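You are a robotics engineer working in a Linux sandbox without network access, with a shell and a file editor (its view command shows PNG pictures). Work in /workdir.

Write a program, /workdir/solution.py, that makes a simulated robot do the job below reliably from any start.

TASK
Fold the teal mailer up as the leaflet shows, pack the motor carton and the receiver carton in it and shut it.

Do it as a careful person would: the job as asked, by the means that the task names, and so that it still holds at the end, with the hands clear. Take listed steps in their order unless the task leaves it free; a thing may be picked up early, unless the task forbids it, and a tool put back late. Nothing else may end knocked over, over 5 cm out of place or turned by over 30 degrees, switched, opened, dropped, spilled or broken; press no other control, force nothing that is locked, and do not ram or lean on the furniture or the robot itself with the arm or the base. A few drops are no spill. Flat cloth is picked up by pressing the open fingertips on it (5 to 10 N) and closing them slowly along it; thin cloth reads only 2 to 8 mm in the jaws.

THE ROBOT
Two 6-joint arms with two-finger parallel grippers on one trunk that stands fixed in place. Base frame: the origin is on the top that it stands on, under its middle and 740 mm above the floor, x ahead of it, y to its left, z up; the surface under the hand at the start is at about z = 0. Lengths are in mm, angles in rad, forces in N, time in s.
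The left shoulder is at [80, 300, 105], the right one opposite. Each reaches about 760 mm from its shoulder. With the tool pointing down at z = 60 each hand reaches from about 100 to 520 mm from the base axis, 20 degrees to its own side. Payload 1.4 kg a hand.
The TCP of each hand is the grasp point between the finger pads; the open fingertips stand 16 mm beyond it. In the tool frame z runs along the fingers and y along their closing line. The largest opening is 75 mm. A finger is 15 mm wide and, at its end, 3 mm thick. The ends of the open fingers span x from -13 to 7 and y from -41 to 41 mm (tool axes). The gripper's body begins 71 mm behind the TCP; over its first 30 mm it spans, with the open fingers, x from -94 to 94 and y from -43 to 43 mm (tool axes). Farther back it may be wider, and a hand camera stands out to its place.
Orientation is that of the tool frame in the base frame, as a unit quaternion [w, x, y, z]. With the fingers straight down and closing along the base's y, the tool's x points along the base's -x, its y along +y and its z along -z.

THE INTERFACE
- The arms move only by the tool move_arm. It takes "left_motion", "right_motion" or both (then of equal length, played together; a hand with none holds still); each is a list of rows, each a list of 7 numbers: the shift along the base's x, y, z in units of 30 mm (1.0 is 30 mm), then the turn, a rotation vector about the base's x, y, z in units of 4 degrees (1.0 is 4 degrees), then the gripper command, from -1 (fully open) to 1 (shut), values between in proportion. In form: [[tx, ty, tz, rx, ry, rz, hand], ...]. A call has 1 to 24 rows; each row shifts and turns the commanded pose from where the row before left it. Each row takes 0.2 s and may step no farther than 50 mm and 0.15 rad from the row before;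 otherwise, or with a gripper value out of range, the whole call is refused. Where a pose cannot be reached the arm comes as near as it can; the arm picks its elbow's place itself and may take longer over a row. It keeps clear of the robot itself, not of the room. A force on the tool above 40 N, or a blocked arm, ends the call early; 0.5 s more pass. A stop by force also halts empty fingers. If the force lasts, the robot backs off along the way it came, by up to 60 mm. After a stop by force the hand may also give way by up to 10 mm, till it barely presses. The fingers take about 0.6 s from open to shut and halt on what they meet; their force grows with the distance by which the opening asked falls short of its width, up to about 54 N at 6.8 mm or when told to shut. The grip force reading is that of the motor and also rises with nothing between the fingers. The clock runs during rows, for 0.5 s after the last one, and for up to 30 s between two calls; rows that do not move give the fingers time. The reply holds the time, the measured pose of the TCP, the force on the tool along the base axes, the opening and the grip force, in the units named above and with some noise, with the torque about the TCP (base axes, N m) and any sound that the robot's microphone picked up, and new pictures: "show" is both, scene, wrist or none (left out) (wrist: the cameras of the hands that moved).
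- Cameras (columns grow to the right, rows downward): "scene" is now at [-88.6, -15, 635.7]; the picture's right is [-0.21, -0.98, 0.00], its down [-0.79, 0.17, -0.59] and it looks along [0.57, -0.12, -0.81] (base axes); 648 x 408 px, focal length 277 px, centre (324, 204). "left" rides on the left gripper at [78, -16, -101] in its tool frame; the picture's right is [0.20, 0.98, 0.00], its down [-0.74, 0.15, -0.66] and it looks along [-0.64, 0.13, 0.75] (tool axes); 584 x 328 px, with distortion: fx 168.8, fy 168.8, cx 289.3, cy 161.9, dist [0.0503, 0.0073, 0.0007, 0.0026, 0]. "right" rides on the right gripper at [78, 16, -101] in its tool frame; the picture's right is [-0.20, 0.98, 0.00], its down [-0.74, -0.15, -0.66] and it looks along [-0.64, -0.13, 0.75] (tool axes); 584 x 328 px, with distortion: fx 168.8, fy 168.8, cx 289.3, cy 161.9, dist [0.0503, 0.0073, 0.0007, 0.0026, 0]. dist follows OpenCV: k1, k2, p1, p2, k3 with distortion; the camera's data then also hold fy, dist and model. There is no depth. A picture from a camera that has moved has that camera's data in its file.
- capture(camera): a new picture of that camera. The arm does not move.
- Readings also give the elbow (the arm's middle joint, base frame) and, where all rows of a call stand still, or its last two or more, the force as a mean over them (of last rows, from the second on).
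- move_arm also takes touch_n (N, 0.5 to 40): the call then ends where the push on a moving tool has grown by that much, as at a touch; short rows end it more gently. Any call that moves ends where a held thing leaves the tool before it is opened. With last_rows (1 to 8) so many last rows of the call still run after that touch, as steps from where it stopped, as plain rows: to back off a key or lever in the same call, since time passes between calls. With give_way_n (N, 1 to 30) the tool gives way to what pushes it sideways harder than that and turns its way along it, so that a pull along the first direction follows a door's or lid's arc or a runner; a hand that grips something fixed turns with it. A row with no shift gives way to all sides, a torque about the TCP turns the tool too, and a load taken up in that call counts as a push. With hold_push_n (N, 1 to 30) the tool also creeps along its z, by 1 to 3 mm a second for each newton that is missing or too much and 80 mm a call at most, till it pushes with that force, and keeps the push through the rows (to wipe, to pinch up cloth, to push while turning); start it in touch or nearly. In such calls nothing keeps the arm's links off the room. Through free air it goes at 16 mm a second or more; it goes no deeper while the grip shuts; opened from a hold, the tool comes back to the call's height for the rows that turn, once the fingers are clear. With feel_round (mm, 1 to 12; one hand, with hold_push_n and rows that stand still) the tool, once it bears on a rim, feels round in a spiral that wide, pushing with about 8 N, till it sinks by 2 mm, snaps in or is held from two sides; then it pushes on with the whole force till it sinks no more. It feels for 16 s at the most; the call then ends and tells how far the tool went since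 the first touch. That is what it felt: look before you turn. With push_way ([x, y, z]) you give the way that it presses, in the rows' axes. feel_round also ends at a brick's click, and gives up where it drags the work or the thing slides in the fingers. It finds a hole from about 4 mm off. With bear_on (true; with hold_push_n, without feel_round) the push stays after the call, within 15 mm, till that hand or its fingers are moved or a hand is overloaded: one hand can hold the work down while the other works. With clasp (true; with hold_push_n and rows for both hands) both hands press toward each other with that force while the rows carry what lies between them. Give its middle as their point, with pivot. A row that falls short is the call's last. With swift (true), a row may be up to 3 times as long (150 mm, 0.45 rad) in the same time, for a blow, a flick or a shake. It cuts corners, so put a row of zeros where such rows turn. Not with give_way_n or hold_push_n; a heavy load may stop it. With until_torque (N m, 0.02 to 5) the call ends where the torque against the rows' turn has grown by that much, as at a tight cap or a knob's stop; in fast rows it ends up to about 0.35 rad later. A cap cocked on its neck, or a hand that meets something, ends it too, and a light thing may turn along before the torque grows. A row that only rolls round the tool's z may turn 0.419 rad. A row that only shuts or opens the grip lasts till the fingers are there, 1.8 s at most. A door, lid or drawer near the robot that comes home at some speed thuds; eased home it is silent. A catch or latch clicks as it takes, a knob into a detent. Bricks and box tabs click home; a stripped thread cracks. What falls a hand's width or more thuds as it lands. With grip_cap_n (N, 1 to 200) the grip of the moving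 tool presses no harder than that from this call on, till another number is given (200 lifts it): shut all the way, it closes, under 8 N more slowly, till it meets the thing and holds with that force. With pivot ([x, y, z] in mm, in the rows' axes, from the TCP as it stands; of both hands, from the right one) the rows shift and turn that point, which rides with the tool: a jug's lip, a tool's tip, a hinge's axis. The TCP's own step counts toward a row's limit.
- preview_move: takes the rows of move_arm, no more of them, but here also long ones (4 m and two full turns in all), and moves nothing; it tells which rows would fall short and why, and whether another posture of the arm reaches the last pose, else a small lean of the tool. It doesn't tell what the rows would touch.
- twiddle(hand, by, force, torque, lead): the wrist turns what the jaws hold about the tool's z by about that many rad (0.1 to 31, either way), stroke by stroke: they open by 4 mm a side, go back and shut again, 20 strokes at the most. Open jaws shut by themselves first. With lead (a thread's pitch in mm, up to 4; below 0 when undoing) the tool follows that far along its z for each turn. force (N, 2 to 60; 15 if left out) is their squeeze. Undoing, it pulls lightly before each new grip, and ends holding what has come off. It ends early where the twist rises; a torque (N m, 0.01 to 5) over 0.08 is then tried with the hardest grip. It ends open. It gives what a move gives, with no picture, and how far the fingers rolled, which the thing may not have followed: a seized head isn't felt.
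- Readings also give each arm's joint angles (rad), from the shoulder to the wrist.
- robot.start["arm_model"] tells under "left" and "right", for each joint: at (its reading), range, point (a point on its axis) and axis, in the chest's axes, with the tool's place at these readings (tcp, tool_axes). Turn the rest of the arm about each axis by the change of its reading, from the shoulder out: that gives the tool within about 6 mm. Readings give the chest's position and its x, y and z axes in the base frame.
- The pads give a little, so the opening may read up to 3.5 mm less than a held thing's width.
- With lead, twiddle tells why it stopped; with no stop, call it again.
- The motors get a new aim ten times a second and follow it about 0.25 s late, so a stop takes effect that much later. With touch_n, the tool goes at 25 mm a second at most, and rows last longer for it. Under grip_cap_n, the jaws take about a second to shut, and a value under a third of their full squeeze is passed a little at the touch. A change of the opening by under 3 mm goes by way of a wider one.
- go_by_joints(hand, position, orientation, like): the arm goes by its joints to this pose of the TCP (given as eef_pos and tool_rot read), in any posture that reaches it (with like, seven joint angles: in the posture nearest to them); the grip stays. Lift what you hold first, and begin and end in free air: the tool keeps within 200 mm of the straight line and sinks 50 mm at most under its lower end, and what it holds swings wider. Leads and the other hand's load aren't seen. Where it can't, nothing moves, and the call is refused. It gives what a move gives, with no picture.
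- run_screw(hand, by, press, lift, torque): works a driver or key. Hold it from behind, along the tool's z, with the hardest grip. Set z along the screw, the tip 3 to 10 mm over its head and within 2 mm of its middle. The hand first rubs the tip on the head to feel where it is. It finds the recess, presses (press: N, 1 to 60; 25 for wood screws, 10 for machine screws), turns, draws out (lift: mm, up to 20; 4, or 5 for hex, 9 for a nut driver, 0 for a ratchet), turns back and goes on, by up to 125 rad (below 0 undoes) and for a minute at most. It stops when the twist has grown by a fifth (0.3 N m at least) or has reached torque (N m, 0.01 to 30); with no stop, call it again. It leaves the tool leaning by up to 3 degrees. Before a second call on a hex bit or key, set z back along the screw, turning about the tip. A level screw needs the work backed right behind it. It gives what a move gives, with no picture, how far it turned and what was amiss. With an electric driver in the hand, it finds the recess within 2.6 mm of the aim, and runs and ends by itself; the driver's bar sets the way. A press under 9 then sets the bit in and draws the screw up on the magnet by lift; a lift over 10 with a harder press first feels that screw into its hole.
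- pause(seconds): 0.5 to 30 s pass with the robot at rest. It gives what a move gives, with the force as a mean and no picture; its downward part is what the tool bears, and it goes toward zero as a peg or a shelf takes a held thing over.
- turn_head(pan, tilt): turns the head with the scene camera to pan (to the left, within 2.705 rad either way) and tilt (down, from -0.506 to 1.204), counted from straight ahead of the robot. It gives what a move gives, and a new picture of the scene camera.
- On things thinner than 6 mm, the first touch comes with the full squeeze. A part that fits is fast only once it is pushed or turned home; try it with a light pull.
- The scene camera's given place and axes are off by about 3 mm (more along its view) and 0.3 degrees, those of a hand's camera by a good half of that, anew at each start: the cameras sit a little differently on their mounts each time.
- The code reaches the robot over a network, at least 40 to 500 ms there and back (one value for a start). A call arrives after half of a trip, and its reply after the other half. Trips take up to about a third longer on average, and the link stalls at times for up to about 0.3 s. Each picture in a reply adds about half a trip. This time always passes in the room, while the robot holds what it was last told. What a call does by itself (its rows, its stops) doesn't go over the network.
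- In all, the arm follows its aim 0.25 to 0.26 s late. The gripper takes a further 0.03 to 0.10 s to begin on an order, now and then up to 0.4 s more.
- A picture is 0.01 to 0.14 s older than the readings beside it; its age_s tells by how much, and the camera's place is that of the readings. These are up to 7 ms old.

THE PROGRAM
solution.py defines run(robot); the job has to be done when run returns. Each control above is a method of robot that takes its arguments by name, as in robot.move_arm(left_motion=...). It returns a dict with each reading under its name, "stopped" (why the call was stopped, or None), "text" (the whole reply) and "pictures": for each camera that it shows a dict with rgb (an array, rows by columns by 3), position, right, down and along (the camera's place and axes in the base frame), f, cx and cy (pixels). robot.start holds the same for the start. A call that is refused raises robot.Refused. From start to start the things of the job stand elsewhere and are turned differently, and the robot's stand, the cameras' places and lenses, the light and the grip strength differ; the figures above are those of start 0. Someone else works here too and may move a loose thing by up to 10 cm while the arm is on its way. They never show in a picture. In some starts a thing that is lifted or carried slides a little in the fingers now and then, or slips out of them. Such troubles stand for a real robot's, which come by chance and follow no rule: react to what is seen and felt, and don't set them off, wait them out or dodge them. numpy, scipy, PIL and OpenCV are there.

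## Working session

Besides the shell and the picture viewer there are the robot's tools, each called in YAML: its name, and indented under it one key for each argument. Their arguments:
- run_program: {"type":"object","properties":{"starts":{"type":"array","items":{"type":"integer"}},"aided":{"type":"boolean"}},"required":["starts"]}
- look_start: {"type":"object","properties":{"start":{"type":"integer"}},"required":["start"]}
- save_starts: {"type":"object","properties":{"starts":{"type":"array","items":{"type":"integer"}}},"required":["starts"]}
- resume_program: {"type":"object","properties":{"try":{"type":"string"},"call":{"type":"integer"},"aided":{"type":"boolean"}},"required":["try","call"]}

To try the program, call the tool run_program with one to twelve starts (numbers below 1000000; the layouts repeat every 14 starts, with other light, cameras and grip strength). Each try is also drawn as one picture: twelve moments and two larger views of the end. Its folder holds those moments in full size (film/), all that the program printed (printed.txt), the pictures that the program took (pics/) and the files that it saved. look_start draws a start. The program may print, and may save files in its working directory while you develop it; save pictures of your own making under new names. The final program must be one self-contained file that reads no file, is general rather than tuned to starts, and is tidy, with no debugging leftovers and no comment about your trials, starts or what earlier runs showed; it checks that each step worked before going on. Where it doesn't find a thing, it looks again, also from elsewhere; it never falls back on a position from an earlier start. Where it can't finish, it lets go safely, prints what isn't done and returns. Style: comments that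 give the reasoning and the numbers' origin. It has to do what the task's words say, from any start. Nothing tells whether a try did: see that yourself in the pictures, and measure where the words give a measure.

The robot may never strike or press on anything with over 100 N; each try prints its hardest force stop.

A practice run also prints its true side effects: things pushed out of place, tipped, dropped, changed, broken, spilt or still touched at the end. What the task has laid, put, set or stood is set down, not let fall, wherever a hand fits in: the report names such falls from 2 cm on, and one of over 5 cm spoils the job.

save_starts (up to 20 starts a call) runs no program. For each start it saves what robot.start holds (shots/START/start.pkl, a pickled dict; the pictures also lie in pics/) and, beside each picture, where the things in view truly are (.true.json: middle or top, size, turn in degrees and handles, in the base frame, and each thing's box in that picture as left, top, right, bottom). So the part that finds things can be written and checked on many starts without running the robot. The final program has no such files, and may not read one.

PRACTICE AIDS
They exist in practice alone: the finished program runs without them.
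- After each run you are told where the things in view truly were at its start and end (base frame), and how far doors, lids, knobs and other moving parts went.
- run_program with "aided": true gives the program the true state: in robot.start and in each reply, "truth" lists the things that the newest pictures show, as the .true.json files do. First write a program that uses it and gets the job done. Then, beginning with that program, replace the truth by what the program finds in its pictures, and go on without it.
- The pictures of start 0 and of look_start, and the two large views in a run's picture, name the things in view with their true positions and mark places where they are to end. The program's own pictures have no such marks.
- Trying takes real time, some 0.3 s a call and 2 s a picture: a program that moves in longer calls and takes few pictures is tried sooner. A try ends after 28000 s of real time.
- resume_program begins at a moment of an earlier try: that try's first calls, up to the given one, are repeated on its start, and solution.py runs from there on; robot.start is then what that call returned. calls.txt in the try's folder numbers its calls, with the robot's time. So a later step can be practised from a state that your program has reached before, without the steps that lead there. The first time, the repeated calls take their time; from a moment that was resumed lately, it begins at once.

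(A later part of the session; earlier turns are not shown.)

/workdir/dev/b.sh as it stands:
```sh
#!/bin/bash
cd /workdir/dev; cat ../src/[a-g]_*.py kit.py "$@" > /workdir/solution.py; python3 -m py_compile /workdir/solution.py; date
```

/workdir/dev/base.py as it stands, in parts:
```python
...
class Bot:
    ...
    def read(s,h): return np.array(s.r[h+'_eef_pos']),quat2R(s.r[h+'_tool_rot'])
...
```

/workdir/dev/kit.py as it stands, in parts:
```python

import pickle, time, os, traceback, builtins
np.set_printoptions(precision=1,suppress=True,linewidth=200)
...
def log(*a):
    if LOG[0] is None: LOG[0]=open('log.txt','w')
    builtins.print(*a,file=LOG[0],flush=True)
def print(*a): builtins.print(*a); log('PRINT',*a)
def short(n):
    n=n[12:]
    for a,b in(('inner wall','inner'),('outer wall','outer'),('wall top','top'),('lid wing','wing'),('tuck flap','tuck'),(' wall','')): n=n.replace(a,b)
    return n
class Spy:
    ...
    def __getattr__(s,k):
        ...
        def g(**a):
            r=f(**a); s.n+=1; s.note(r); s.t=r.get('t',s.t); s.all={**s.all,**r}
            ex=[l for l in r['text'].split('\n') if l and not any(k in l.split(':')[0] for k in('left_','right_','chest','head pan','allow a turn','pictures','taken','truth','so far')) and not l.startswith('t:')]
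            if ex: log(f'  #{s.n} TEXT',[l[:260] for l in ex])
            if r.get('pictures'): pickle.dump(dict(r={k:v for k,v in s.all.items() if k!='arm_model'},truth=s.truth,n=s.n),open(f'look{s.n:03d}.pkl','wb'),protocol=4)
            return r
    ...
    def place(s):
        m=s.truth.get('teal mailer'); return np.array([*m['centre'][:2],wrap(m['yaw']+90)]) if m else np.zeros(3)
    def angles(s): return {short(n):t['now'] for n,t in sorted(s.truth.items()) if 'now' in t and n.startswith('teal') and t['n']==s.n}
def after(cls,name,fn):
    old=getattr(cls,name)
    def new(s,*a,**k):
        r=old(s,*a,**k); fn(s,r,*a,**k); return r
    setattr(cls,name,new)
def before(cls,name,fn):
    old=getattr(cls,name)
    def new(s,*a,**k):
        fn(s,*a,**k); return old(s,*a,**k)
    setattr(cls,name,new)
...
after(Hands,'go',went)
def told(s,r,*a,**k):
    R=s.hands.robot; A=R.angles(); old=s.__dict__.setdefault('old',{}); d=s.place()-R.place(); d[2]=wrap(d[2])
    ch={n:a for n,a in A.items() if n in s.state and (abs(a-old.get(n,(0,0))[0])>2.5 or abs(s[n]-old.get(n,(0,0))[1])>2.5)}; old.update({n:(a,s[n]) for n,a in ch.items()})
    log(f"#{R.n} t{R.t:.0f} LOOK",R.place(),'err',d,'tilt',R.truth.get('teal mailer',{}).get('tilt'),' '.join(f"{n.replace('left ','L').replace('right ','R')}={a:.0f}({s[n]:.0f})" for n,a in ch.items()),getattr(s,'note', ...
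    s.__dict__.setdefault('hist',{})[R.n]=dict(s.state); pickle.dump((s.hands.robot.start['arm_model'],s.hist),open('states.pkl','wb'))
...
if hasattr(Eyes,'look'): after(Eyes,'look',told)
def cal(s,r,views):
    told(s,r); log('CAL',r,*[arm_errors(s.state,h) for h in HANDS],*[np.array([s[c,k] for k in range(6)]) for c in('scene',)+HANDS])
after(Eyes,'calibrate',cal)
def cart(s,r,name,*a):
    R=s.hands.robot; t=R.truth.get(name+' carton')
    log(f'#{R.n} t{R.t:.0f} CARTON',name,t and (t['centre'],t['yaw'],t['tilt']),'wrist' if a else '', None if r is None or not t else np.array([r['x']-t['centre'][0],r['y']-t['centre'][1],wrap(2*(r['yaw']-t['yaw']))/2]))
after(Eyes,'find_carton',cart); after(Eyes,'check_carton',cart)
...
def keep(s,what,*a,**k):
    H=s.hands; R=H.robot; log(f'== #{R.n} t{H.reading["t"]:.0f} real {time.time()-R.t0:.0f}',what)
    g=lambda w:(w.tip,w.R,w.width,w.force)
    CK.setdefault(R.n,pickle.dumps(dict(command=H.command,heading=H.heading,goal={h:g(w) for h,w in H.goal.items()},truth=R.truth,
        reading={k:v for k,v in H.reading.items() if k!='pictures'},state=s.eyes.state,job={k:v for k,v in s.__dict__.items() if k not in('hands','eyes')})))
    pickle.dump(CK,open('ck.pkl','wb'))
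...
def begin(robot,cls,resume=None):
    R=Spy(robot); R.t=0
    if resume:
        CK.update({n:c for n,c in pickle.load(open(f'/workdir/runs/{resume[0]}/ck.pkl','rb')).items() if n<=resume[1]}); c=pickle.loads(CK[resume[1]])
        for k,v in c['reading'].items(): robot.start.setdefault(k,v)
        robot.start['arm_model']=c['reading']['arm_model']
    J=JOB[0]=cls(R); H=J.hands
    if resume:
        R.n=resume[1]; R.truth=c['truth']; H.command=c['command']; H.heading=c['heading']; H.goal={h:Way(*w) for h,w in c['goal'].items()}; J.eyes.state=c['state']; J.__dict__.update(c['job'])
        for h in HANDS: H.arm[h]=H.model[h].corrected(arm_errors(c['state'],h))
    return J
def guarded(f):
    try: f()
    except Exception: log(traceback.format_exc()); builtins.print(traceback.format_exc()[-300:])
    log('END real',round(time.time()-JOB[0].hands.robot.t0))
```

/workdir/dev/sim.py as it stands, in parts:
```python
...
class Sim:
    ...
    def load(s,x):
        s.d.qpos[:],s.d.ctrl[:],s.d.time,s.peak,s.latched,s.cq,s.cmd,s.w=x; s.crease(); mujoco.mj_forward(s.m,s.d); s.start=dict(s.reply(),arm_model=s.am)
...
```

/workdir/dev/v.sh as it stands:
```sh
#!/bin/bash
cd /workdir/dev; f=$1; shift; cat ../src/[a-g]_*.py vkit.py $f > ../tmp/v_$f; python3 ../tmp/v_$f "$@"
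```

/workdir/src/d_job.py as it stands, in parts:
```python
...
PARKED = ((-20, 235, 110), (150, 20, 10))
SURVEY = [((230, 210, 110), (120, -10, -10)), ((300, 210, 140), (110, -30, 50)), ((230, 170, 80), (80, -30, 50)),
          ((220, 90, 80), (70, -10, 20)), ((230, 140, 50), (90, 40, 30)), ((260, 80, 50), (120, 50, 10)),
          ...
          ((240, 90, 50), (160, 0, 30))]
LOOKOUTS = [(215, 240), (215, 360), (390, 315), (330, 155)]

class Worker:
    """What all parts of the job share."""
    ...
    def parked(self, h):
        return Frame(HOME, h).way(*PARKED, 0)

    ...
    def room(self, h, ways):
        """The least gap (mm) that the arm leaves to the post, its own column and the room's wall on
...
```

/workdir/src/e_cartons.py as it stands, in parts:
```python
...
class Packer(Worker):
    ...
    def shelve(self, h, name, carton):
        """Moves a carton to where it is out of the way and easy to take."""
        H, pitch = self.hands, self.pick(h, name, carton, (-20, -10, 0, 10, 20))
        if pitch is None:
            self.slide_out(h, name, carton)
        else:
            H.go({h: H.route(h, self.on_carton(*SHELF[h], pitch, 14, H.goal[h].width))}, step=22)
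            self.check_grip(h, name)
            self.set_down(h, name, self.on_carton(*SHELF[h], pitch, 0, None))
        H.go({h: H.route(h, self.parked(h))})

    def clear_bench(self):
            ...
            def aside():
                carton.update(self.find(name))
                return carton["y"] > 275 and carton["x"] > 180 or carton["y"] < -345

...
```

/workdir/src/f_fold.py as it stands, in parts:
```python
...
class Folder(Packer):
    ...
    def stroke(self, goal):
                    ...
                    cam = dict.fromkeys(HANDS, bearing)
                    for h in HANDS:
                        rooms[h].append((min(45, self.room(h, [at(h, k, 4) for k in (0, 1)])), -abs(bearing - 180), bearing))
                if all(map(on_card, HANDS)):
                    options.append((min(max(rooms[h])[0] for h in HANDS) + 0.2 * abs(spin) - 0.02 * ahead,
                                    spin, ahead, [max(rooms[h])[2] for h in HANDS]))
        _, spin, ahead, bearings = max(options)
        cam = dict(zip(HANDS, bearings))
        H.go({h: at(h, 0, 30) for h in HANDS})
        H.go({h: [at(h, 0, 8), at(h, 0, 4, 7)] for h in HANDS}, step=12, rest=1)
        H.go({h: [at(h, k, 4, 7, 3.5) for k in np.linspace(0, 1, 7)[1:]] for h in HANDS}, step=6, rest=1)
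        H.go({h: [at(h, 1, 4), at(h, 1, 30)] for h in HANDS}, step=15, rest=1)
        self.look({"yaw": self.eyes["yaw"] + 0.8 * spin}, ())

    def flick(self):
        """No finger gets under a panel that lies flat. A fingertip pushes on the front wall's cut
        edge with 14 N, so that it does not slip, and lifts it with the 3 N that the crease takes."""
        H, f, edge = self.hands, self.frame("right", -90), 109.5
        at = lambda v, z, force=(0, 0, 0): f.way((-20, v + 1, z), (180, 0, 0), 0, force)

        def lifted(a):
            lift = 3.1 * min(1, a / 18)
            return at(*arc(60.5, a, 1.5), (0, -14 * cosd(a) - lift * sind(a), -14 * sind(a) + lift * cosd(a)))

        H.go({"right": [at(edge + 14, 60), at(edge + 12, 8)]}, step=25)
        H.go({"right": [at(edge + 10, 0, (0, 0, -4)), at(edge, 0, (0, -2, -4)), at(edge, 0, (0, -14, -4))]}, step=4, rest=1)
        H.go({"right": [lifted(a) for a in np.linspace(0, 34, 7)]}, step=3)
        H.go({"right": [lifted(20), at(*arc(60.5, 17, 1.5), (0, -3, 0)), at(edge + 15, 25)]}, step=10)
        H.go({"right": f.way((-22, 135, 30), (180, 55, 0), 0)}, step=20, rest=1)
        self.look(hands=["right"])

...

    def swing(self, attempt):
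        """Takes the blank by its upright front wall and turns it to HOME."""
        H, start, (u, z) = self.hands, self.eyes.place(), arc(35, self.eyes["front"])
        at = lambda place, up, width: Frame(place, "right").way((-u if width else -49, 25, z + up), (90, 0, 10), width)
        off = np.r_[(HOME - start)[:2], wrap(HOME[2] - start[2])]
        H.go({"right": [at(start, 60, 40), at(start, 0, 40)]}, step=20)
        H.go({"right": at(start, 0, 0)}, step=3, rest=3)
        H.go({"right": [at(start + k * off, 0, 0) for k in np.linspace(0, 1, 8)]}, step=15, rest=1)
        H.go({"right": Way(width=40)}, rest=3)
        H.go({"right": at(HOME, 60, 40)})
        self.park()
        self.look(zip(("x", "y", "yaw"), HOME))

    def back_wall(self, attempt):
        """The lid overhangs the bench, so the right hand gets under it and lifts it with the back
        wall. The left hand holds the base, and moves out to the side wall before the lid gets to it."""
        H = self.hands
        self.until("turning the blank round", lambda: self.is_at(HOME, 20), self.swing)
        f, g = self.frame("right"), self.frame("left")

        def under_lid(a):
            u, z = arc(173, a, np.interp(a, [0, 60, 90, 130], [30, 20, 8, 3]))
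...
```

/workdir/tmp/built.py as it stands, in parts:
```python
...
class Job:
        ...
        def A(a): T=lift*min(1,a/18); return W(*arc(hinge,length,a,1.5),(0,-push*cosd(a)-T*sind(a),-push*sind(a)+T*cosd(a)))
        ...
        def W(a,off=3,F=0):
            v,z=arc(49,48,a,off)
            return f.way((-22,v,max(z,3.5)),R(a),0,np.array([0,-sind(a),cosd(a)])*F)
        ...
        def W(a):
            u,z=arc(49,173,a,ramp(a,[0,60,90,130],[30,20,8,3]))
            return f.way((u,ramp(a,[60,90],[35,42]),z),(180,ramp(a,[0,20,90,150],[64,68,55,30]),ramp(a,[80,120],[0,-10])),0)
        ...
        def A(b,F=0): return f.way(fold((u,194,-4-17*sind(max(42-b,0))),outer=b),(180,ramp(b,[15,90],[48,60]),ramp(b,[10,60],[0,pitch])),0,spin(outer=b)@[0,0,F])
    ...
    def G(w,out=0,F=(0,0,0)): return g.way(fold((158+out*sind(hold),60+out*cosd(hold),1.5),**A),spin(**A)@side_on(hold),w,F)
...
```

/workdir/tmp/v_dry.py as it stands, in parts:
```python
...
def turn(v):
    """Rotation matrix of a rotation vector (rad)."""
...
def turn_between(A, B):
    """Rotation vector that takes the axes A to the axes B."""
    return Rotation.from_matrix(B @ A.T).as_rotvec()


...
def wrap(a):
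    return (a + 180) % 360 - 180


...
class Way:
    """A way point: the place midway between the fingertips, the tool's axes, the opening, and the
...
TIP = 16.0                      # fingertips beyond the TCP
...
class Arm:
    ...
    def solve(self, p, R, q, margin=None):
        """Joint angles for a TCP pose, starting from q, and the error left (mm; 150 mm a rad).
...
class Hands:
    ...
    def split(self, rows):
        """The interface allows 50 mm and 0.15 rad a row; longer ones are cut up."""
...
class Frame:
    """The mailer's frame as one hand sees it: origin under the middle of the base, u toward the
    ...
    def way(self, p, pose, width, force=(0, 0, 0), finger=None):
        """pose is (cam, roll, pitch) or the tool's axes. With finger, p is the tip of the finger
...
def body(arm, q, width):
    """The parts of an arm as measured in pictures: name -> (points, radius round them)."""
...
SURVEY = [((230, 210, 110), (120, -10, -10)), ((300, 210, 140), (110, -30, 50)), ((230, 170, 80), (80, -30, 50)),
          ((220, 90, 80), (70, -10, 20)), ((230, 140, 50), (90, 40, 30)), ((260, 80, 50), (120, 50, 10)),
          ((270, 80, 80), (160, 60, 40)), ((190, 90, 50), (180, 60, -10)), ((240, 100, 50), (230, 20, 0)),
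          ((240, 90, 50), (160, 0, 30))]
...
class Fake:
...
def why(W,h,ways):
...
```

```bash
cd /workdir; python3 - <<'E'
p='src/f_fold.py'; s=open(p).read()
a=s.index('    def swing('); b=s.index('    def back_wall(')
s=s[:a]+s[a:b].replace('"right"','"left"')+s[b:]
s=s.replace('f.way((-20, v + 1, z)','f.way((20, v + 1, z)').replace('f.way((-22, ','f.way((22, ')
open(p,'w').write(s)
E
cat > dev/v14.py <<'E'
s=pickle.load(open('/workdir/shots/6/start.pkl','rb')); W=Worker(Fake(s)); F=Frame((0,0,0),'left')
def between(a,b): return [Way(a.tip+k*(b.tip-a.tip),turn(k*turn_between(a.R,b.R))@a.R,0) for k in np.linspace(0,1,12)]
L=[W.parked('left')]+[F.way(p,a,0) for p,a in SURVEY]+[W.parked('left')]
for i,(a,b) in enumerate(zip(L,L[1:])): print(i,why(W,'left',between(a,b))[:2])
E
dev/v.sh v14.py
```

```text
0 [('camera/upper arm', (28, 0)), ('camera/column', (33, 0))]
1 [('elbow/wall', (-10, 7)), ('upper arm/wall', (31, 6))]
2 [('elbow/wall', (37, 0)), ('neck/column', (45, 11))]
3 [('elbow/wall', (-24, 6)), ('upper arm/wall', (15, 6))]
4 [('elbow/wall', (20, 0)), ('J4', (31, 11))]
5 [('J4', (31, 0)), ('column/wall', (82, 0))]
6 [('elbow/wall', (30, 11)), ('J4', (35, 0))]
7 [('elbow/wall', (30, 0)), ('camera/column', (32, 11))]
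8 [('elbow/wall', (11, 9)), ('camera/column', (32, 0))]
9 [('elbow/wall', (16, 0)), ('upper arm/wall', (55, 0))]
10 [('elbow/wall', (6, 4)), ('camera/column', (21, 8))]
```

```bash
cd /workdir; cat > dev/v14.py <<'E'
import itertools,functools
s=pickle.load(open('/workdir/shots/6/start.pkl','rb')); W=Worker(Fake(s)); F=Frame((0,0,0),'left')
def between(a,b): return [Way(a.tip+k*(b.tip-a.tip),turn(k*turn_between(a.R,b.R))@a.R,0) for k in np.linspace(0,1,10)]
S=list(SURVEY); S[8]=((255,110,50),(230,20,0)); S[3]=((235,90,80),(70,-10,20)); S[9]=((255,100,50),(160,0,30))
L=[W.parked('left')]+[F.way(p,a,0) for p,a in S]; n=len(L); C=np.zeros((n,n)); G=C.copy()
for i in range(n):
    for j in range(i):
        ws=between(L[i],L[j]); g=W.room('left',[L[0]]+ws); arm=W.hands.arm['left']; q=arm.usual; m=99
        for w in ws:
            q=arm.solve(w.tip-TIP*w.R[:,2],w.R,q)[0]; m=min(m,min(p[:,1].min()-r for p,r in body(arm,q,0).values()))
        G[i,j]=G[j,i]=min(g,m+10); C[i,j]=C[j,i]=np.linalg.norm(turn_between(L[i].R,L[j].R))/.115+3*max(0,24-G[i,j])
@functools.lru_cache(None)
def best(i,left):
    if not left: return C[i,0],()
    return min((C[i,j]+best(j,left-{j})[0],(j,)+best(j,left-{j})[1]) for j in left)
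c,o=best(0,frozenset(range(1,n))); print(c,[S[j-1] for j in o],[round(G[a,b]) for a,b in zip((0,)+o,o+(0,))])
E
dev/v.sh v14.py
```

```text
105.38351500584083 [((260, 80, 50), (120, 50, 10)), ((190, 90, 50), (180, 60, -10)), ((270, 80, 80), (160, 60, 40)), ((300, 210, 140), (110, -30, 50)), ((230, 170, 80), (80, -30, 50)), ((230, 140, 50), (90, 40, 30)), ((235, 90, 80), (70, -10, 20)), ((230, 210, 110), (120, -10, -10)), ((255, 100, 50), (160, 0, 30)), ((255, 110, 50), (230, 20, 0))] [28, 28, 28, 27, 28, 28, 28, 28, 25, 23, 22]
```

```bash
cd /workdir; python3 - <<'E'
p='src/d_job.py'; s=open(p).read()
old=s[s.index('SURVEY = ['):s.index('LOOKOUTS =')]
s=s.replace(old,'''SURVEY = [((260, 80, 50), (120, 50, 10)), ((190, 90, 50), (180, 60, -10)), ((270, 80, 80), (160, 60, 40)),
          ((300, 210, 140), (110, -30, 50)), ((230, 170, 80), (80, -30, 50)), ((230, 140, 50), (90, 40, 30)),
          ((235, 90, 80), (70, -10, 20)), ((230, 210, 110), (120, -10, -10)), ((255, 100, 50), (160, 0, 30)),
          ((255, 110, 50), (230, 20, 0))]
''')
open(p,'w').write(s)
p='dev/kit.py'; s=open(p).read()
a=s.index('def told('); b=s.index("def cal(")
s=s[:a]+'''HELP=[False]
def sh(n): return n.replace('left ','L').replace('right ','R').replace('front ear','fe').replace('back ear','be')
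def told(s,r,*a,**k):
    R=s.hands.robot; A=R.angles(len(a)); old=s.__dict__.setdefault('old',{}); d=s.place()-R.place(); d[2]=wrap(d[2]); d=d-s.state.get('d0',0)
    ch={n:a for n,a in A.items() if n in s.state and (abs(a-old.get(n,(0,0))[0])>3 or abs(s[n]-a-old.get(n,(0,0))[1])>3)}; old.update({n:(a,s[n]-a) for n,a in ch.items()})
    fr=[f.function for f in inspect.stack()[2:6] if f.function not in('look','new','<lambda>')][0]
    log(f"#{R.n} t{R.t:.0f} {fr}",R.place().round(),'err',d,'tilt',R.truth.get('teal mailer',{}).get('tilt'),' '.join(f"{sh(n)}={a:.0f}({s[n]-a:+.0f})" for n,a in ch.items()))
    s.__dict__.setdefault('hist',{})[R.n]=(s.__dict__.get('prior'),dict(s.state),set(s.locked),len(a)+1,fr); pickle.dump((s.hands.robot.start['arm_model'],s.hist),open('states.pkl','wb'))
    if HELP[0] and 'd0' in s.state and A:
        bad={n:a for n,a in A.items() if n in s.state and n not in s.locked and abs(s[n]-a)>(20 if n.split()[-1] in('ear','top','inner') else 10 if n.split()[-1] in('wing','tuck','outer') else 6)}
        if np.hypot(*d[:2])>4 or abs(d[2])>3: bad.update(zip(('x','y','yaw'),R.place()+s.state['d0']))
        if bad: log('   OVERRIDE',*map(sh,bad)); s.state.update(bad)
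def prior(s,*a): s.prior=dict(s.state)
before(Eyes,'look',prior)
after(Eyes,'find_blank',told)
after(Eyes,'look',told)
'''+s[b:]
s=s.replace("import pickle, time,","import inspect, pickle, time,")
s=s.replace("def angles(s): return {short(n):t['now'] for n,t in sorted(s.truth.items()) if 'now' in t and n.startswith('teal') and t['n']==s.n}","def angles(s,back=0): return {short(n):t['now'] for n,t in sorted(s.truth.items()) if 'now' in t and n.startswith('teal') and t['n']>=s.n-back}")
s=s.replace("    told(s,r); log('CAL'","    told(s,r); d=s.place()-s.hands.robot.place(); d[2]=0; s.state['d0']=d; log('CAL'")
s=s.replace("'wrist' if a else ''","a[-1]")
s=s.replace("state=s.eyes.state,job=","state=s.eyes.state,locked=s.eyes.locked,job=").replace("J.eyes.state=c['state'];","J.eyes.state=c['state']; J.eyes.locked=c['locked'];")
s=s.replace("job={k:v for k,v in s.__dict__.items() if k not in('hands','eyes')}","job={k:v for k,v in s.__dict__.items() if k not in('hands','eyes','holding')},holding=s.holding and (s.holding[0],(*s.holding[1].origin[:2],s.holding[1].yaw),s.holding[2])")
s=s.replace("J.__dict__.update(c['job'])","J.__dict__.update(c['job']); k=c['holding']; J.holding=k and (k[0],Frame(k[1],k[0]),k[2])")
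s=s.replace("if ex: log(f'  #{s.n} TEXT'","if ex: log(f'  #{s.n} TEXT'")
s+='''def steps(J,first=0,last=5):
    def f():
        for step in (J.wake,J.clear_bench,J.fold_tray,J.pack_all,J.close_lid)[first:last]: step()
        builtins.print('DONE')
    guarded(f)
'''
open(p,'w').write(s)
E
cat > dev/n1.py <<'E'
def run(robot):
    J=begin(robot,Folder); HELP[0]=True; steps(J)
E
dev/v.sh dry.py 0 1 2 3 4 5 6 7 8 9 10 11 12 13 2>&1 | cut -c1-420
```

```text
stroke [ 168.4 -106.1 -174. ] stroke [200.8 -78.2 130. ] 
 0 t 552 calls 209 pics 109 {'calibrate:946': (22, 'l elbow/wall'), 'shelve:1046': (0, 'l wrist/wall'), 'lower:887': (0, 'l wrist/wall'), 'lower:888': (0, 'l wrist/wall'), 'set_down:1037': (0, 'l wrist/wall'), 'set_down:1038': (-2, 'l wrist/wall'), 'shelve:1049': (6, 'l wrist/wall'), 'stroke:1168': (22, 'r camera/column'), 'pack:1081': (21, 'l elbow/wall')}
stroke [230.7 -60.8 177.5] stroke [237.3 -51.2 121.5] 
 1 t 545 calls 207 pics 109 {'calibrate:946': (21, 'l elbow/wall'), 'shelve:1046': (-30, 'l wrist/wall'), 'lower:887': (-31, 'l wrist/wall'), 'lower:888': (-31, 'l wrist/wall'), 'set_down:1037': (-31, 'l wrist/wall'), 'set_down:1038': (-36, 'l wrist/wall'), 'shelve:1049': (-24, 'l wrist/wall'), 'pack:1081': (21, 'l elbow/wall')}
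slid slid stroke [ 167.7 -101.3 -157.6] stroke [195.5 -79.2 174.4] stroke [219.3 -60.4 118.4] 
 2 t 586 calls 220 pics 110 {'calibrate:946': (21, 'l elbow/wall'), 'shelve:1046': (1, 'l wrist/wall'), 'lower:887': (0, 'l wrist/wall'), 'lower:888': (0, 'l wrist/wall'), 'set_down:1037': (0, 'l wrist/wall'), 'set_down:1038': (-2, 'l wrist/wall'), 'shelve:1049': (6, 'l wrist/wall'), 'stroke:1168': (8, 'r camera/column'), 'pack:1081': (21, 'l elbow/wall')}
stroke [ 174.6 -111.9  143.4] stroke [227.9 -57.4 116.7] 
 3 t 559 calls 217 pics 109 {'calibrate:944': (22, 'l elbow/wall'), 'calibrate:946': (21, 'l elbow/wall'), 'stroke:1168': (9, 'r camera/column'), 'pack:1081': (21, 'l elbow/wall')}
stroke [281.9 -81.4 145.1] 
 4 t 538 calls 204 pics 108 {'calibrate:944': (22, 'l elbow/wall'), 'calibrate:946': (21, 'l elbow/wall'), 'pack:1081': (21, 'l elbow/wall')}
stroke [183.  -43.  169.1] stroke [214.8 -41.5 113.1] 
 5 t 563 calls 217 pics 109 {'calibrate:944': (22, 'l elbow/wall'), 'calibrate:946': (21, 'l elbow/wall'), 'stroke:1168': (20, 'r camera/column'), 'shelve:1046': (1, 'l wrist/wall'), 'lower:887': (0, 'l wrist/wall'), 'lower:888': (0, 'l wrist/wall'), 'set_down:1037': (0, 'l wrist/wall'), 'set_down:1038': (-2, 'l wrist/wall'), 'shelve:1049': (6, 'l wrist/wall'), 'pack:1081': (21, 'l elbow/wall')}
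stroke [ 260.4  -82.9 -171.2] stroke [254.1 -65.3 132.8] 
 6 t 541 calls 207 pics 109 {'calibrate:944': (22, 'l elbow/wall'), 'calibrate:946': (21, 'l elbow/wall'), 'pack:1081': (21, 'l elbow/wall')}
slid stroke [167.5 -59.4 151.1] stroke [218.9 -46.5  95.1] 
 7 t 573 calls 221 pics 109 {'calibrate:946': (22, 'l elbow/wall'), 'shelve:1046': (1, 'l wrist/wall'), 'lower:887': (0, 'l wrist/wall'), 'lower:888': (0, 'l wrist/wall'), 'set_down:1037': (0, 'l wrist/wall'), 'set_down:1038': (-2, 'l wrist/wall'), 'shelve:1049': (6, 'l wrist/wall'), 'stroke:1168': (21, 'r camera/upper arm'), 'pack:1081': (21, 'l elbow/wall')}
slid slid stroke [ 205.8 -107.5 -174.9] stroke [222.5 -78.7 129.1] 
 8 t 594 calls 225 pics 109 {'calibrate:946': (21, 'l elbow/wall'), 'shelve:1046': (1, 'l wrist/wall'), 'lower:887': (0, 'l wrist/wall'), 'lower:888': (0, 'l wrist/wall'), 'set_down:1037': (0, 'l wrist/wall'), 'set_down:1038': (-2, 'l wrist/wall'), 'shelve:1049': (6, 'l wrist/wall'), 'pack:1081': (21, 'l elbow/wall')}
stroke [ 197.  -100.2 -143.2] stroke [212.3 -81.  160.8] stroke [231.  -57.5 104.8] 
 9 t 554 calls 212 pics 110 {'calibrate:944': (22, 'l elbow/wall'), 'calibrate:946': (21, 'l elbow/wall'), 'shelve:1046': (-30, 'l wrist/wall'), 'lower:887': (-31, 'l wrist/wall'), 'lower:888': (-31, 'l wrist/wall'), 'set_down:1037': (-31, 'l wrist/wall'), 'set_down:1038': (-36, 'l wrist/wall'), 'shelve:1049': (-24, 'l wrist/wall'), 'stroke:1168': (21, 'r camera/column'), 'pack:1081': (21, 'l elbow/wall')}
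stroke [ 226.1 -112.9 -163.7] stroke [233.3 -85.1 140.3] 
 10 t 547 calls 208 pics 109 {'calibrate:946': (21, 'l elbow/wall'), 'shelve:1046': (1, 'l wrist/wall'), 'lower:887': (0, 'l wrist/wall'), 'lower:888': (0, 'l wrist/wall'), 'set_down:1037': (0, 'l wrist/wall'), 'set_down:1038': (-2, 'l wrist/wall'), 'shelve:1049': (6, 'l wrist/wall'), 'stroke:1168': (21, 'r camera/column'), 'pack:1081': (21, 'l elbow/wall')}
slid slid stroke [190.1 -40.1 174.4] stroke [216.4 -40.  118.4] 
 11 t 570 calls 215 pics 109 {'calibrate:946': (21, 'l elbow/wall'), 'stroke:1168': (21, 'r camera/upper arm'), 'pack:1081': (21, 'l elbow/wall')}
stroke [ 149.   -77.  -172.4] stroke [188.8 -61.7 159.6] stroke [221.5 -49.1 103.6] 
 12 t 552 calls 211 pics 110 {'calibrate:944': (22, 'l elbow/wall'), 'calibrate:946': (21, 'l elbow/wall'), 'shelve:1046': (-30, 'l wrist/wall'), 'lower:887': (-31, 'l wrist/wall'), 'lower:888': (-31, 'l wrist/wall'), 'set_down:1037': (-31, 'l wrist/wall'), 'set_down:1038': (-36, 'l wrist/wall'), 'shelve:1049': (-24, 'l wrist/wall'), 'stroke:1168': (8, 'r camera/column'), 'pack:1081': (21, 'l elbow/wall')}
slid stroke [ 194.4 -122.1 -168.1] stroke [214.5 -89.5 135.9] 
 13 t 559 calls 212 pics 109 {'calibrate:944': (22, 'l elbow/wall'), 'calibrate:946': (21, 'l elbow/wall'), 'shelve:1046': (1, 'l wrist/wall'), 'lower:887': (0, 'l wrist/wall'), 'lower:888': (0, 'l wrist/wall'), 'set_down:1037': (0, 'l wrist/wall'), 'set_down:1038': (-2, 'l wrist/wall'), 'shelve:1049': (6, 'l wrist/wall'), 'stroke:1168': (19, 'r camera/column'), 'pack:1081': (21, 'l elbow/wall')}
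```

```bash
cd /workdir; sed -i 's/(-20, -10, 0, 10, 20))/(0, 10, 20))/; s/^SHELF = .*/SHELF = {"left": ((250, 288), 230), "right": ((235, -390), 215)}/; s/carton\["y"\] > 275/carton["y"] > 268/' src/e_cartons.py; dev/v.sh dry.py 0 1 2 3 5 7 8 9 10 11 12 13 2>&1 | sed "s/'calibrate:94[0-9]': ([0-9]*, 'l elbow.wall'),//g; s/stroke \[[^]]*\]//g" | cut -c1-320
```

```text
  
 0 t 550 calls 209 pics 109 { 'stroke:1168': (22, 'r camera/column'), 'pack:1081': (21, 'l elbow/wall')}
slid   
 1 t 559 calls 211 pics 109 { 'pack:1081': (21, 'l elbow/wall')}
slid slid    
 2 t 584 calls 220 pics 110 { 'stroke:1168': (8, 'r camera/column'), 'pack:1081': (21, 'l elbow/wall')}
  
 3 t 558 calls 217 pics 109 {  'stroke:1168': (9, 'r camera/column'), 'pack:1081': (21, 'l elbow/wall')}
  
 5 t 563 calls 218 pics 109 {  'stroke:1168': (20, 'r camera/column'), 'pack:1081': (21, 'l elbow/wall')}
slid   
 7 t 571 calls 221 pics 109 { 'stroke:1168': (21, 'r camera/upper arm'), 'pack:1081': (21, 'l elbow/wall')}
slid slid   
 8 t 593 calls 225 pics 109 { 'pack:1081': (21, 'l elbow/wall')}
slid    
 9 t 566 calls 216 pics 110 {  'stroke:1168': (21, 'r camera/column'), 'pack:1081': (21, 'l elbow/wall')}
  
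 10 t 546 calls 208 pics 109 { 'stroke:1168': (21, 'r camera/column'), 'pack:1081': (21, 'l elbow/wall')}
slid slid   
 11 t 569 calls 215 pics 109 { 'stroke:1168': (21, 'r camera/upper arm'), 'pack:1081': (21, 'l elbow/wall')}
slid    
 12 t 566 calls 215 pics 110 {  'stroke:1168': (8, 'r camera/column'), 'pack:1081': (21, 'l elbow/wall')}
slid   
 13 t 558 calls 212 pics 109 {  'stroke:1168': (19, 'r camera/column'), 'pack:1081': (21, 'l elbow/wall')}
```

```bash
cd /workdir; sed -i 's/        H.go({h: at(h, 0, 30) for h in HANDS})/        H.go({h: [moved(at(h, 0, 45), [35, 0, 0]), at(h, 0, 25)] for h in HANDS})/' src/f_fold.py; dev/v.sh dry.py 2 12 2>&1 | cut -c1-320; dev/b.sh n1.py
```

```text
slid slid stroke [ 167.7 -101.3 -157.6] stroke [195.5 -79.2 174.4] stroke [219.3 -60.4 118.4] 
 2 t 586 calls 220 pics 110 {'calibrate:946': (21, 'l elbow/wall'), 'stroke:1168': (20, 'r camera/upper arm'), 'pack:1081': (21, 'l elbow/wall')}
slid stroke [ 149.   -77.  -172.4] stroke [188.8 -61.7 159.6] stroke [221.5 -49.1 103.6] 
 12 t 567 calls 215 pics 110 {'calibrate:944': (22, 'l elbow/wall'), 'calibrate:946': (21, 'l elbow/wall'), 'stroke:1168': (18, 'r camera/upper arm'), 'pack:1081': (21, 'l elbow/wall')}
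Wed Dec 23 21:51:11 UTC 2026
```

run_program:
  starts: [6,8,0,12]
  aided: true

```text
start 6: the program ran to its end; ended at 424 s after 165 calls; force stops 0; side effects: spares box front is still touched; picture: runs/061_start6/film.png
truly, at the start (base frame, mm): teal mailer middle [261.0, -83.0, 2.0], turned 99.0 degrees; motor carton middle [277.0, -357.0, 10.0], turned -53.0 degrees; teal mailer inside top [257.0, -84.0, 3.0], turned 99.0 degrees; receiver carton middle [250.0, 218.0, 9.0], turned -4.0 degrees; teal mailer left inner wall middle [288.0, -262.0, 2.0], turned to -0.0 degrees (shut 90.0, open 0.0); teal mailer left front ear middle [353.0, -171.0, 2.0], turned to -0.0 degrees (shut 90.0, open 0.0); teal mailer left wall top middle [283.0, -229.0, 2.0], turned to -0.0 degrees (shut 90.0, open 0.0); teal mailer left outer wall middle [278.0, -196.0, 2.0], turned to -0.0 degrees (shut 90.0, open 0.0); teal mailer left back ear middle [199.0, -195.0, 2.0], turned to 0.0 degrees (shut 90.0, open 0.0); teal mailer front wall middle [339.0, -71.0, 2.0], turned to 0.0 degrees (shut 90.0, open 0.0); teal mailer right inner wall middle [233.0, 96.0, 2.0], turned to -0.0 degrees (shut 90.0, open 0.0); teal mailer right front ear middle [322.0, 29.0, 2.0], turned to -0.0 degrees (shut 90.0, open 0.0); teal mailer right wall top middle [238.0, 63.0, 2.0], turned to -0.0 degrees (shut 90.0, open 0.0); teal mailer left lid wing middle [120.0, -200.0, 2.0], turned to 0.0 degrees (shut 90.0, open 0.0); teal mailer back wall middle [182.0, -95.0, 2.0], turned to -0.0 degrees (shut 90.0, open 0.0); teal mailer right outer wall middle [243.0, 30.0, 2.0], turned to -0.0 degrees (shut 90.0, open 0.0)
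truly, at the end (base frame, mm): teal mailer middle [250.0, -72.0, 2.0], turned -102.0 degrees; motor carton middle [277.0, -357.0, 10.0], turned -53.0 degrees; teal mailer inside top [254.0, -73.0, 3.0], turned -102.0 degrees; receiver carton middle [250.0, 290.0, 9.0], turned 50.0 degrees; teal mailer right front ear middle [206.0, -145.0, 30.0], turned to 86.9 degrees (shut 90.0, open 0.0); teal mailer front wall middle [202.0, -62.0, 32.0], turned to 90.8 degrees (shut 90.0, open 0.0); teal mailer right back ear middle [267.0, -157.0, 35.0], turned to 90.7 degrees (shut 90.0, open 0.0); teal mailer right outer wall middle [225.0, -183.0, 2.0], turned to 0.6 degrees (shut 90.0, open 0.0); teal mailer right wall top middle [218.0, -216.0, 2.0], turned to 0.0 degrees (shut 90.0, open 0.0); teal mailer back wall middle [305.0, -84.0, 31.0], turned to 76.7 degrees (shut 90.0, open 0.0); teal mailer left front ear middle [241.0, 13.0, 30.0], turned to 86.0 degrees (shut 90.0, open 0.0); teal mailer right lid wing middle [300.0, -179.0, 107.0], turned to 0.2 degrees (shut 90.0, open 0.0); teal mailer right inner wall middle [211.0, -249.0, 2.0], turned to 0.0 degrees (shut 90.0, open 0.0); teal mailer lid middle [320.0, -87.0, 108.0], turned to 2.6 degrees (shut 90.0, open 0.0); teal mailer left back ear middle [301.0, -2.0, 35.0], turned to 90.9 degrees (shut 90.0, open 0.0); teal mailer left outer wall middle [274.0, 39.0, 2.0], turned to 0.5 degrees (shut 90.0, open 0.0)
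truly, parts that move: teal mailer left inner wall turns from 90 (shut) to 0 (open) degrees: -0 at the start, -0 to -0 on the way, -0 at the end; teal mailer left front ear turns from 90 (shut) to 0 (open) degrees: -0 at the start, -20.7 to 163.9 on the way, 86 at the end; teal mailer left wall top turns from 90 (shut) to 0 (open) degrees: -0 at the start, -0 to 1.4 on the way, 0.9 at the end; teal mailer left outer wall turns from 90 (shut) to 0 (open) degrees: -0 at the start, -0.1 to 0.9 on the way, 0.5 at the end; teal mailer left back ear turns from 90 (shut) to 0 (open) degrees: 0 at the start, -19 to 171.8 on the way, 90.9 at the end; teal mailer front wall turns from 90 (shut) to 0 (open) degrees: 0 at the start, 0 to 144.6 on the way, 90.8 at the end; teal mailer right inner wall turns from 90 (shut) to 0 (open) degrees: -0 at the start, -0 to -0 on the way, 0 at the end; teal mailer right front ear turns from 90 (shut) to 0 (open) degrees: -0 at the start, -20.7 to 165.8 on the way, 86.9 at the end
^^^^^^^^^^^^^^^^^^^^^^^^^^^^^^^^^^^^^^^^^^^^^^^^^^^^^^^^^^^^^^^^^^^^
  File "solution.py", line 1580, in new
    fn(s,*a,**k); return old(s,*a,**k)
                         ~~~^^^^^^^^^^
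  File "solution.py", line 864, in until
    raise GiveUp(what)
<run_path>.GiveUp: setting the back wall upright

start 8: the program ran to its end; ended at 390 s after 175 calls; force stops 0; side effects: spares box front is still touched; picture: runs/061_start8/film.png
truly, at the start (base frame, mm): teal mailer middle [206.0, -107.0, 2.0], turned 95.0 degrees; motor carton middle [228.0, -418.0, 10.0], turned 145.0 degrees; teal mailer inside top [202.0, -108.0, 3.0], turned 95.0 degrees; receiver carton middle [1.0, 131.0, 9.0], turned 98.0 degrees; new propeller middle [192.0, -635.0, 17.0], turned 90.0 degrees; propeller block middle [192.0, -635.0, 9.0], turned 90.0 degrees; scrap tray middle [52.0, -620.0, 11.0], turned 90.0 degrees; wire guard middle [87.0, -850.0, 93.0], turned 90.0 degrees; cracked propeller middle [87.0, -850.0, 67.0], turned 90.0 degrees; teal mailer right inner wall middle [190.0, 73.0, 2.0], turned to -0.0 degrees (shut 90.0, open 0.0); teal mailer right front ear middle [275.0, 0.0, 2.0], turned to -0.0 degrees (shut 90.0, open 0.0); teal mailer right wall top middle [193.0, 40.0, 2.0], turned to -0.0 degrees (shut 90.0, open 0.0); teal mailer left inner wall middle [222.0, -287.0, 2.0], turned to -0.0 degrees (shut 90.0, open 0.0); teal mailer right outer wall middle [196.0, 6.0, 2.0], turned to -0.0 degrees (shut 90.0, open 0.0); teal mailer left wall top middle [219.0, -255.0, 2.0], turned to -0.0 degrees (shut 90.0, open 0.0); teal mailer left outer wall middle [216.0, -221.0, 2.0], turned to -0.0 degrees (shut 90.0, open 0.0)
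truly, at the end (base frame, mm): teal mailer middle [257.0, -75.0, 2.0], turned -102.0 degrees; motor carton middle [228.0, -418.0, 10.0], turned 145.0 degrees; teal mailer inside top [260.0, -76.0, 3.0], turned -102.0 degrees; receiver carton middle [247.0, 287.0, 9.0], turned -130.0 degrees; teal mailer right front ear middle [212.0, -149.0, 31.0], turned to 83.6 degrees (shut 90.0, open 0.0); teal mailer front wall middle [208.0, -65.0, 32.0], turned to 89.5 degrees (shut 90.0, open 0.0); teal mailer right back ear middle [272.0, -161.0, 34.0], turned to 89.1 degrees (shut 90.0, open 0.0); teal mailer right outer wall middle [232.0, -187.0, 2.0], turned to 0.7 degrees (shut 90.0, open 0.0); teal mailer right wall top middle [225.0, -220.0, 2.0], turned to 0.1 degrees (shut 90.0, open 0.0); teal mailer back wall middle [310.0, -87.0, 32.0], turned to 79.6 degrees (shut 90.0, open 0.0); teal mailer right lid wing middle [302.0, -182.0, 108.0], turned to 0.6 degrees (shut 90.0, open 0.0); teal mailer left front ear middle [247.0, 12.0, 31.0], turned to 81.9 degrees (shut 90.0, open 0.0); teal mailer right inner wall middle [218.0, -252.0, 3.0], turned to 0.1 degrees (shut 90.0, open 0.0); teal mailer lid middle [322.0, -90.0, 108.0], turned to 1.4 degrees (shut 90.0, open 0.0); teal mailer left back ear middle [306.0, -4.0, 34.0], turned to 89.3 degrees (shut 90.0, open 0.0); teal mailer left outer wall middle [281.0, 36.0, 2.0], turned to 0.2 degrees (shut 90.0, open 0.0)
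truly, parts that move: teal mailer right inner wall turns from 90 (shut) to 0 (open) degrees: -0 at the start, -0 to 0.1 on the way, 0.1 at the end; teal mailer right front ear turns from 90 (shut) to 0 (open) degrees: -0 at the start, -20.3 to 163.9 on the way, 83.6 at the end; teal mailer right wall top turns from 90 (shut) to 0 (open) degrees: -0 at the start, -0 to 0.1 on the way, 0.1 at the end; teal mailer left inner wall turns from 90 (shut) to 0 (open) degrees: -0 at the start, -0 to -0 on the way, -0 at the end; teal mailer right outer wall turns from 90 (shut) to 0 (open) degrees: -0 at the start, -0.3 to 5.8 on the way, 0.7 at the end; teal mailer left wall top turns from 90 (shut) to 0 (open) degrees: -0 at the start, -0 to 1.4 on the way, 0.9 at the end; teal mailer left outer wall turns from 90 (shut) to 0 (open) degrees: -0 at the start, -0.1 to 1 on the way, 0.2 at the end; teal mailer left back ear turns from 90 (shut) to 0 (open) degrees: 0 at the start, -17.9 to 171.8 on the way, 89.3 at the end
^^^^^^^^^^^^^^^^^^^^^^^^^^^^^^^^^^^^^^^^^^^^^^^^^^^^^^^^^^^^^^^^^^^^
  File "solution.py", line 1580, in new
    fn(s,*a,**k); return old(s,*a,**k)
                         ~~~^^^^^^^^^^
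  File "solution.py", line 864, in until
    raise GiveUp(what)
<run_path>.GiveUp: setting the back wall upright

start 0: the program ran to its end; ended at 388 s after 177 calls; force stops 0; side effects: spares box front is still touched; picture: runs/061_start0/film.png
truly, at the start (base frame, mm): teal mailer middle [169.0, -106.0, 2.0], turned 96.0 degrees; motor carton middle [164.0, -414.0, 10.0], turned 34.0 degrees; teal mailer inside top [165.0, -106.0, 3.0], turned 96.0 degrees; receiver carton middle [247.0, 138.0, 9.0], turned -79.0 degrees; new propeller middle [242.0, -585.0, 17.0], turned 90.0 degrees; propeller block middle [242.0, -585.0, 9.0], turned 90.0 degrees; scrap tray middle [102.0, -570.0, 11.0], turned 90.0 degrees; wire guard middle [137.0, -800.0, 93.0], turned 90.0 degrees; cracked propeller middle [137.0, -800.0, 67.0], turned 90.0 degrees; teal mailer right inner wall middle [150.0, 74.0, 2.0], turned to -0.0 degrees (shut 90.0, open 0.0); teal mailer right front ear middle [236.0, 3.0, 2.0], turned to -0.0 degrees (shut 90.0, open 0.0); teal mailer left inner wall middle [187.0, -286.0, 2.0], turned to -0.0 degrees (shut 90.0, open 0.0); teal mailer right wall top middle [153.0, 41.0, 2.0], turned to -0.0 degrees (shut 90.0, open 0.0); testbed leaflet middle [-137.0, -800.0, 133.0], turned 90.0 degrees; teal mailer left wall top middle [184.0, -253.0, 2.0], turned to -0.0 degrees (shut 90.0, open 0.0); teal mailer right outer wall middle [157.0, 7.0, 2.0], turned to -0.0 degrees (shut 90.0, open 0.0)
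truly, at the end (base frame, mm): teal mailer middle [256.0, -73.0, 2.0], turned -102.0 degrees; motor carton middle [164.0, -414.0, 10.0], turned 34.0 degrees; teal mailer inside top [260.0, -74.0, 3.0], turned -102.0 degrees; receiver carton middle [248.0, 286.0, 9.0], turned 50.0 degrees; teal mailer right front ear middle [211.0, -147.0, 31.0], turned to 83.8 degrees (shut 90.0, open 0.0); teal mailer front wall middle [208.0, -62.0, 32.0], turned to 89.6 degrees (shut 90.0, open 0.0); teal mailer right back ear middle [272.0, -158.0, 34.0], turned to 88.9 degrees (shut 90.0, open 0.0); teal mailer right outer wall middle [232.0, -184.0, 2.0], turned to 0.8 degrees (shut 90.0, open 0.0); teal mailer right wall top middle [225.0, -217.0, 2.0], turned to 0.1 degrees (shut 90.0, open 0.0); teal mailer back wall middle [309.0, -84.0, 32.0], turned to 79.5 degrees (shut 90.0, open 0.0); teal mailer right lid wing middle [302.0, -179.0, 108.0], turned to 0.7 degrees (shut 90.0, open 0.0); teal mailer right inner wall middle [218.0, -250.0, 3.0], turned to 0.1 degrees (shut 90.0, open 0.0); teal mailer lid middle [322.0, -87.0, 108.0], turned to 1.4 degrees (shut 90.0, open 0.0); teal mailer left front ear middle [246.0, 14.0, 31.0], turned to 82.4 degrees (shut 90.0, open 0.0); teal mailer left back ear middle [305.0, -1.0, 34.0], turned to 89.2 degrees (shut 90.0, open 0.0); teal mailer left inner wall middle [294.0, 104.0, 3.0], turned to -0.0 degrees (shut 90.0, open 0.0)
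truly, parts that move: teal mailer right inner wall turns from 90 (shut) to 0 (open) degrees: -0 at the start, -0 to 0.1 on the way, 0.1 at the end; teal mailer right front ear turns from 90 (shut) to 0 (open) degrees: -0 at the start, -18.1 to 163.2 on the way, 83.8 at the end; teal mailer left inner wall turns from 90 (shut) to 0 (open) degrees: -0 at the start, -0 to -0 on the way, -0 at the end; teal mailer right wall top turns from 90 (shut) to 0 (open) degrees: -0 at the start, -0 to 0.1 on the way, 0.1 at the end; teal mailer left wall top turns from 90 (shut) to 0 (open) degrees: -0 at the start, -0 to 1.4 on the way, 0.9 at the end; teal mailer right outer wall turns from 90 (shut) to 0 (open) degrees: -0 at the start, -0.1 to 1.1 on the way, 0.8 at the end; teal mailer left outer wall turns from 90 (shut) to 0 (open) degrees: -0 at the start, -0.1 to 0.9 on the way, 0.6 at the end; teal mailer left front ear turns from 90 (shut) to 0 (open) degrees: -0 at the start, -18.1 to 161 on the way, 82.4 at the end
^^^^^^^^^^^^^^^^^^^^^^^^^^^^^^^^^^^^^^^^^^^^^^^^^^^^^^^^^^^^^^^^^^^^
  File "solution.py", line 1580, in new
    fn(s,*a,**k); return old(s,*a,**k)
                         ~~~^^^^^^^^^^
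  File "solution.py", line 864, in until
    raise GiveUp(what)
<run_path>.GiveUp: setting the back wall upright

start 12: the program ran to its end; ended at 434 s after 171 calls; force stops 0; side effects: spares box front is still touched; picture: runs/061_start12/film.png
truly, at the start (base frame, mm): teal mailer middle [149.0, -77.0, 2.0], turned 98.0 degrees; motor carton middle [210.0, -409.0, 10.0], turned -162.0 degrees; teal mailer inside top [145.0, -77.0, 3.0], turned 98.0 degrees; receiver carton middle [193.0, 229.0, 9.0], turned 131.0 degrees; new propeller middle [192.0, -635.0, 17.0], turned 90.0 degrees; propeller block middle [192.0, -635.0, 9.0], turned 90.0 degrees; scrap tray middle [52.0, -620.0, 11.0], turned 90.0 degrees; teal mailer left inner wall middle [173.0, -256.0, 2.0], turned to -0.0 degrees (shut 90.0, open 0.0); teal mailer left wall top middle [168.0, -224.0, 2.0], turned to -0.0 degrees (shut 90.0, open 0.0); wire guard middle [87.0, -850.0, 93.0], turned 90.0 degrees; teal mailer right front ear middle [213.0, 34.0, 2.0], turned to -0.0 degrees (shut 90.0, open 0.0); teal mailer right inner wall middle [125.0, 102.0, 2.0], turned to -0.0 degrees (shut 90.0, open 0.0); teal mailer left outer wall middle [164.0, -190.0, 2.0], turned to -0.0 degrees (shut 90.0, open 0.0); teal mailer right wall top middle [130.0, 70.0, 2.0], turned to -0.0 degrees (shut 90.0, open 0.0); teal mailer left back ear middle [85.0, -188.0, 2.0], turned to 0.0 degrees (shut 90.0, open 0.0); teal mailer right outer wall middle [134.0, 36.0, 2.0], turned to -0.0 degrees (shut 90.0, open 0.0)
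truly, at the end (base frame, mm): teal mailer middle [260.0, -69.0, 2.0], turned -102.0 degrees; motor carton middle [210.0, -409.0, 10.0], turned -162.0 degrees; teal mailer inside top [264.0, -70.0, 3.0], turned -102.0 degrees; receiver carton middle [250.0, 287.0, 9.0], turned -130.0 degrees; teal mailer right front ear middle [216.0, -144.0, 31.0], turned to 82.6 degrees (shut 90.0, open 0.0); teal mailer front wall middle [212.0, -58.0, 32.0], turned to 89.7 degrees (shut 90.0, open 0.0); teal mailer right outer wall middle [236.0, -180.0, 2.0], turned to 0.5 degrees (shut 90.0, open 0.0); teal mailer right back ear middle [280.0, -155.0, 36.0], turned to 88.9 degrees (shut 90.0, open 0.0); teal mailer right wall top middle [229.0, -213.0, 2.0], turned to 0.2 degrees (shut 90.0, open 0.0); teal mailer back wall middle [317.0, -81.0, 31.0], turned to 72.9 degrees (shut 90.0, open 0.0); teal mailer right inner wall middle [222.0, -246.0, 3.0], turned to 0.1 degrees (shut 90.0, open 0.0); teal mailer left front ear middle [250.0, 17.0, 31.0], turned to 85.0 degrees (shut 90.0, open 0.0); teal mailer right lid wing middle [319.0, -177.0, 105.0], turned to 0.1 degrees (shut 90.0, open 0.0); teal mailer lid middle [338.0, -85.0, 106.0], turned to 1.3 degrees (shut 90.0, open 0.0); teal mailer left back ear middle [313.0, 2.0, 36.0], turned to 90.2 degrees (shut 90.0, open 0.0); teal mailer left inner wall middle [298.0, 108.0, 3.0], turned to -0.0 degrees (shut 90.0, open 0.0)
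truly, parts that move: teal mailer left inner wall turns from 90 (shut) to 0 (open) degrees: -0 at the start, -0 to -0 on the way, -0 at the end; teal mailer left wall top turns from 90 (shut) to 0 (open) degrees: -0 at the start, -0 to 1.3 on the way, 0.9 at the end; teal mailer right front ear turns from 90 (shut) to 0 (open) degrees: -0 at the start, -18.2 to 158.5 on the way, 82.6 at the end; teal mailer right inner wall turns from 90 (shut) to 0 (open) degrees: -0 at the start, -0 to 0.2 on the way, 0.1 at the end; teal mailer left outer wall turns from 90 (shut) to 0 (open) degrees: -0 at the start, -0.1 to 1 on the way, 0.2 at the end; teal mailer right wall top turns from 90 (shut) to 0 (open) degrees: -0 at the start, -0 to 0.3 on the way, 0.2 at the end; teal mailer left back ear turns from 90 (shut) to 0 (open) degrees: 0 at the start, -16.5 to 171.8 on the way, 90.2 at the end; teal mailer right outer wall turns from 90 (shut) to 0 (open) degrees: -0 at the start, -0.2 to 12.2 on the way, 0.5 at the end
^^^^^^^^^^^^^^^^^^^^^^^^^^^^^^^^^^^^^^^^^^^^^^^^^^^^^^^^^^^^^^^^^^^^
  File "solution.py", line 1580, in new
    fn(s,*a,**k); return old(s,*a,**k)
                         ~~~^^^^^^^^^^
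  File "solution.py", line 864, in until
    raise GiveUp(what)
<run_path>.GiveUp: setting the back wall upright
```

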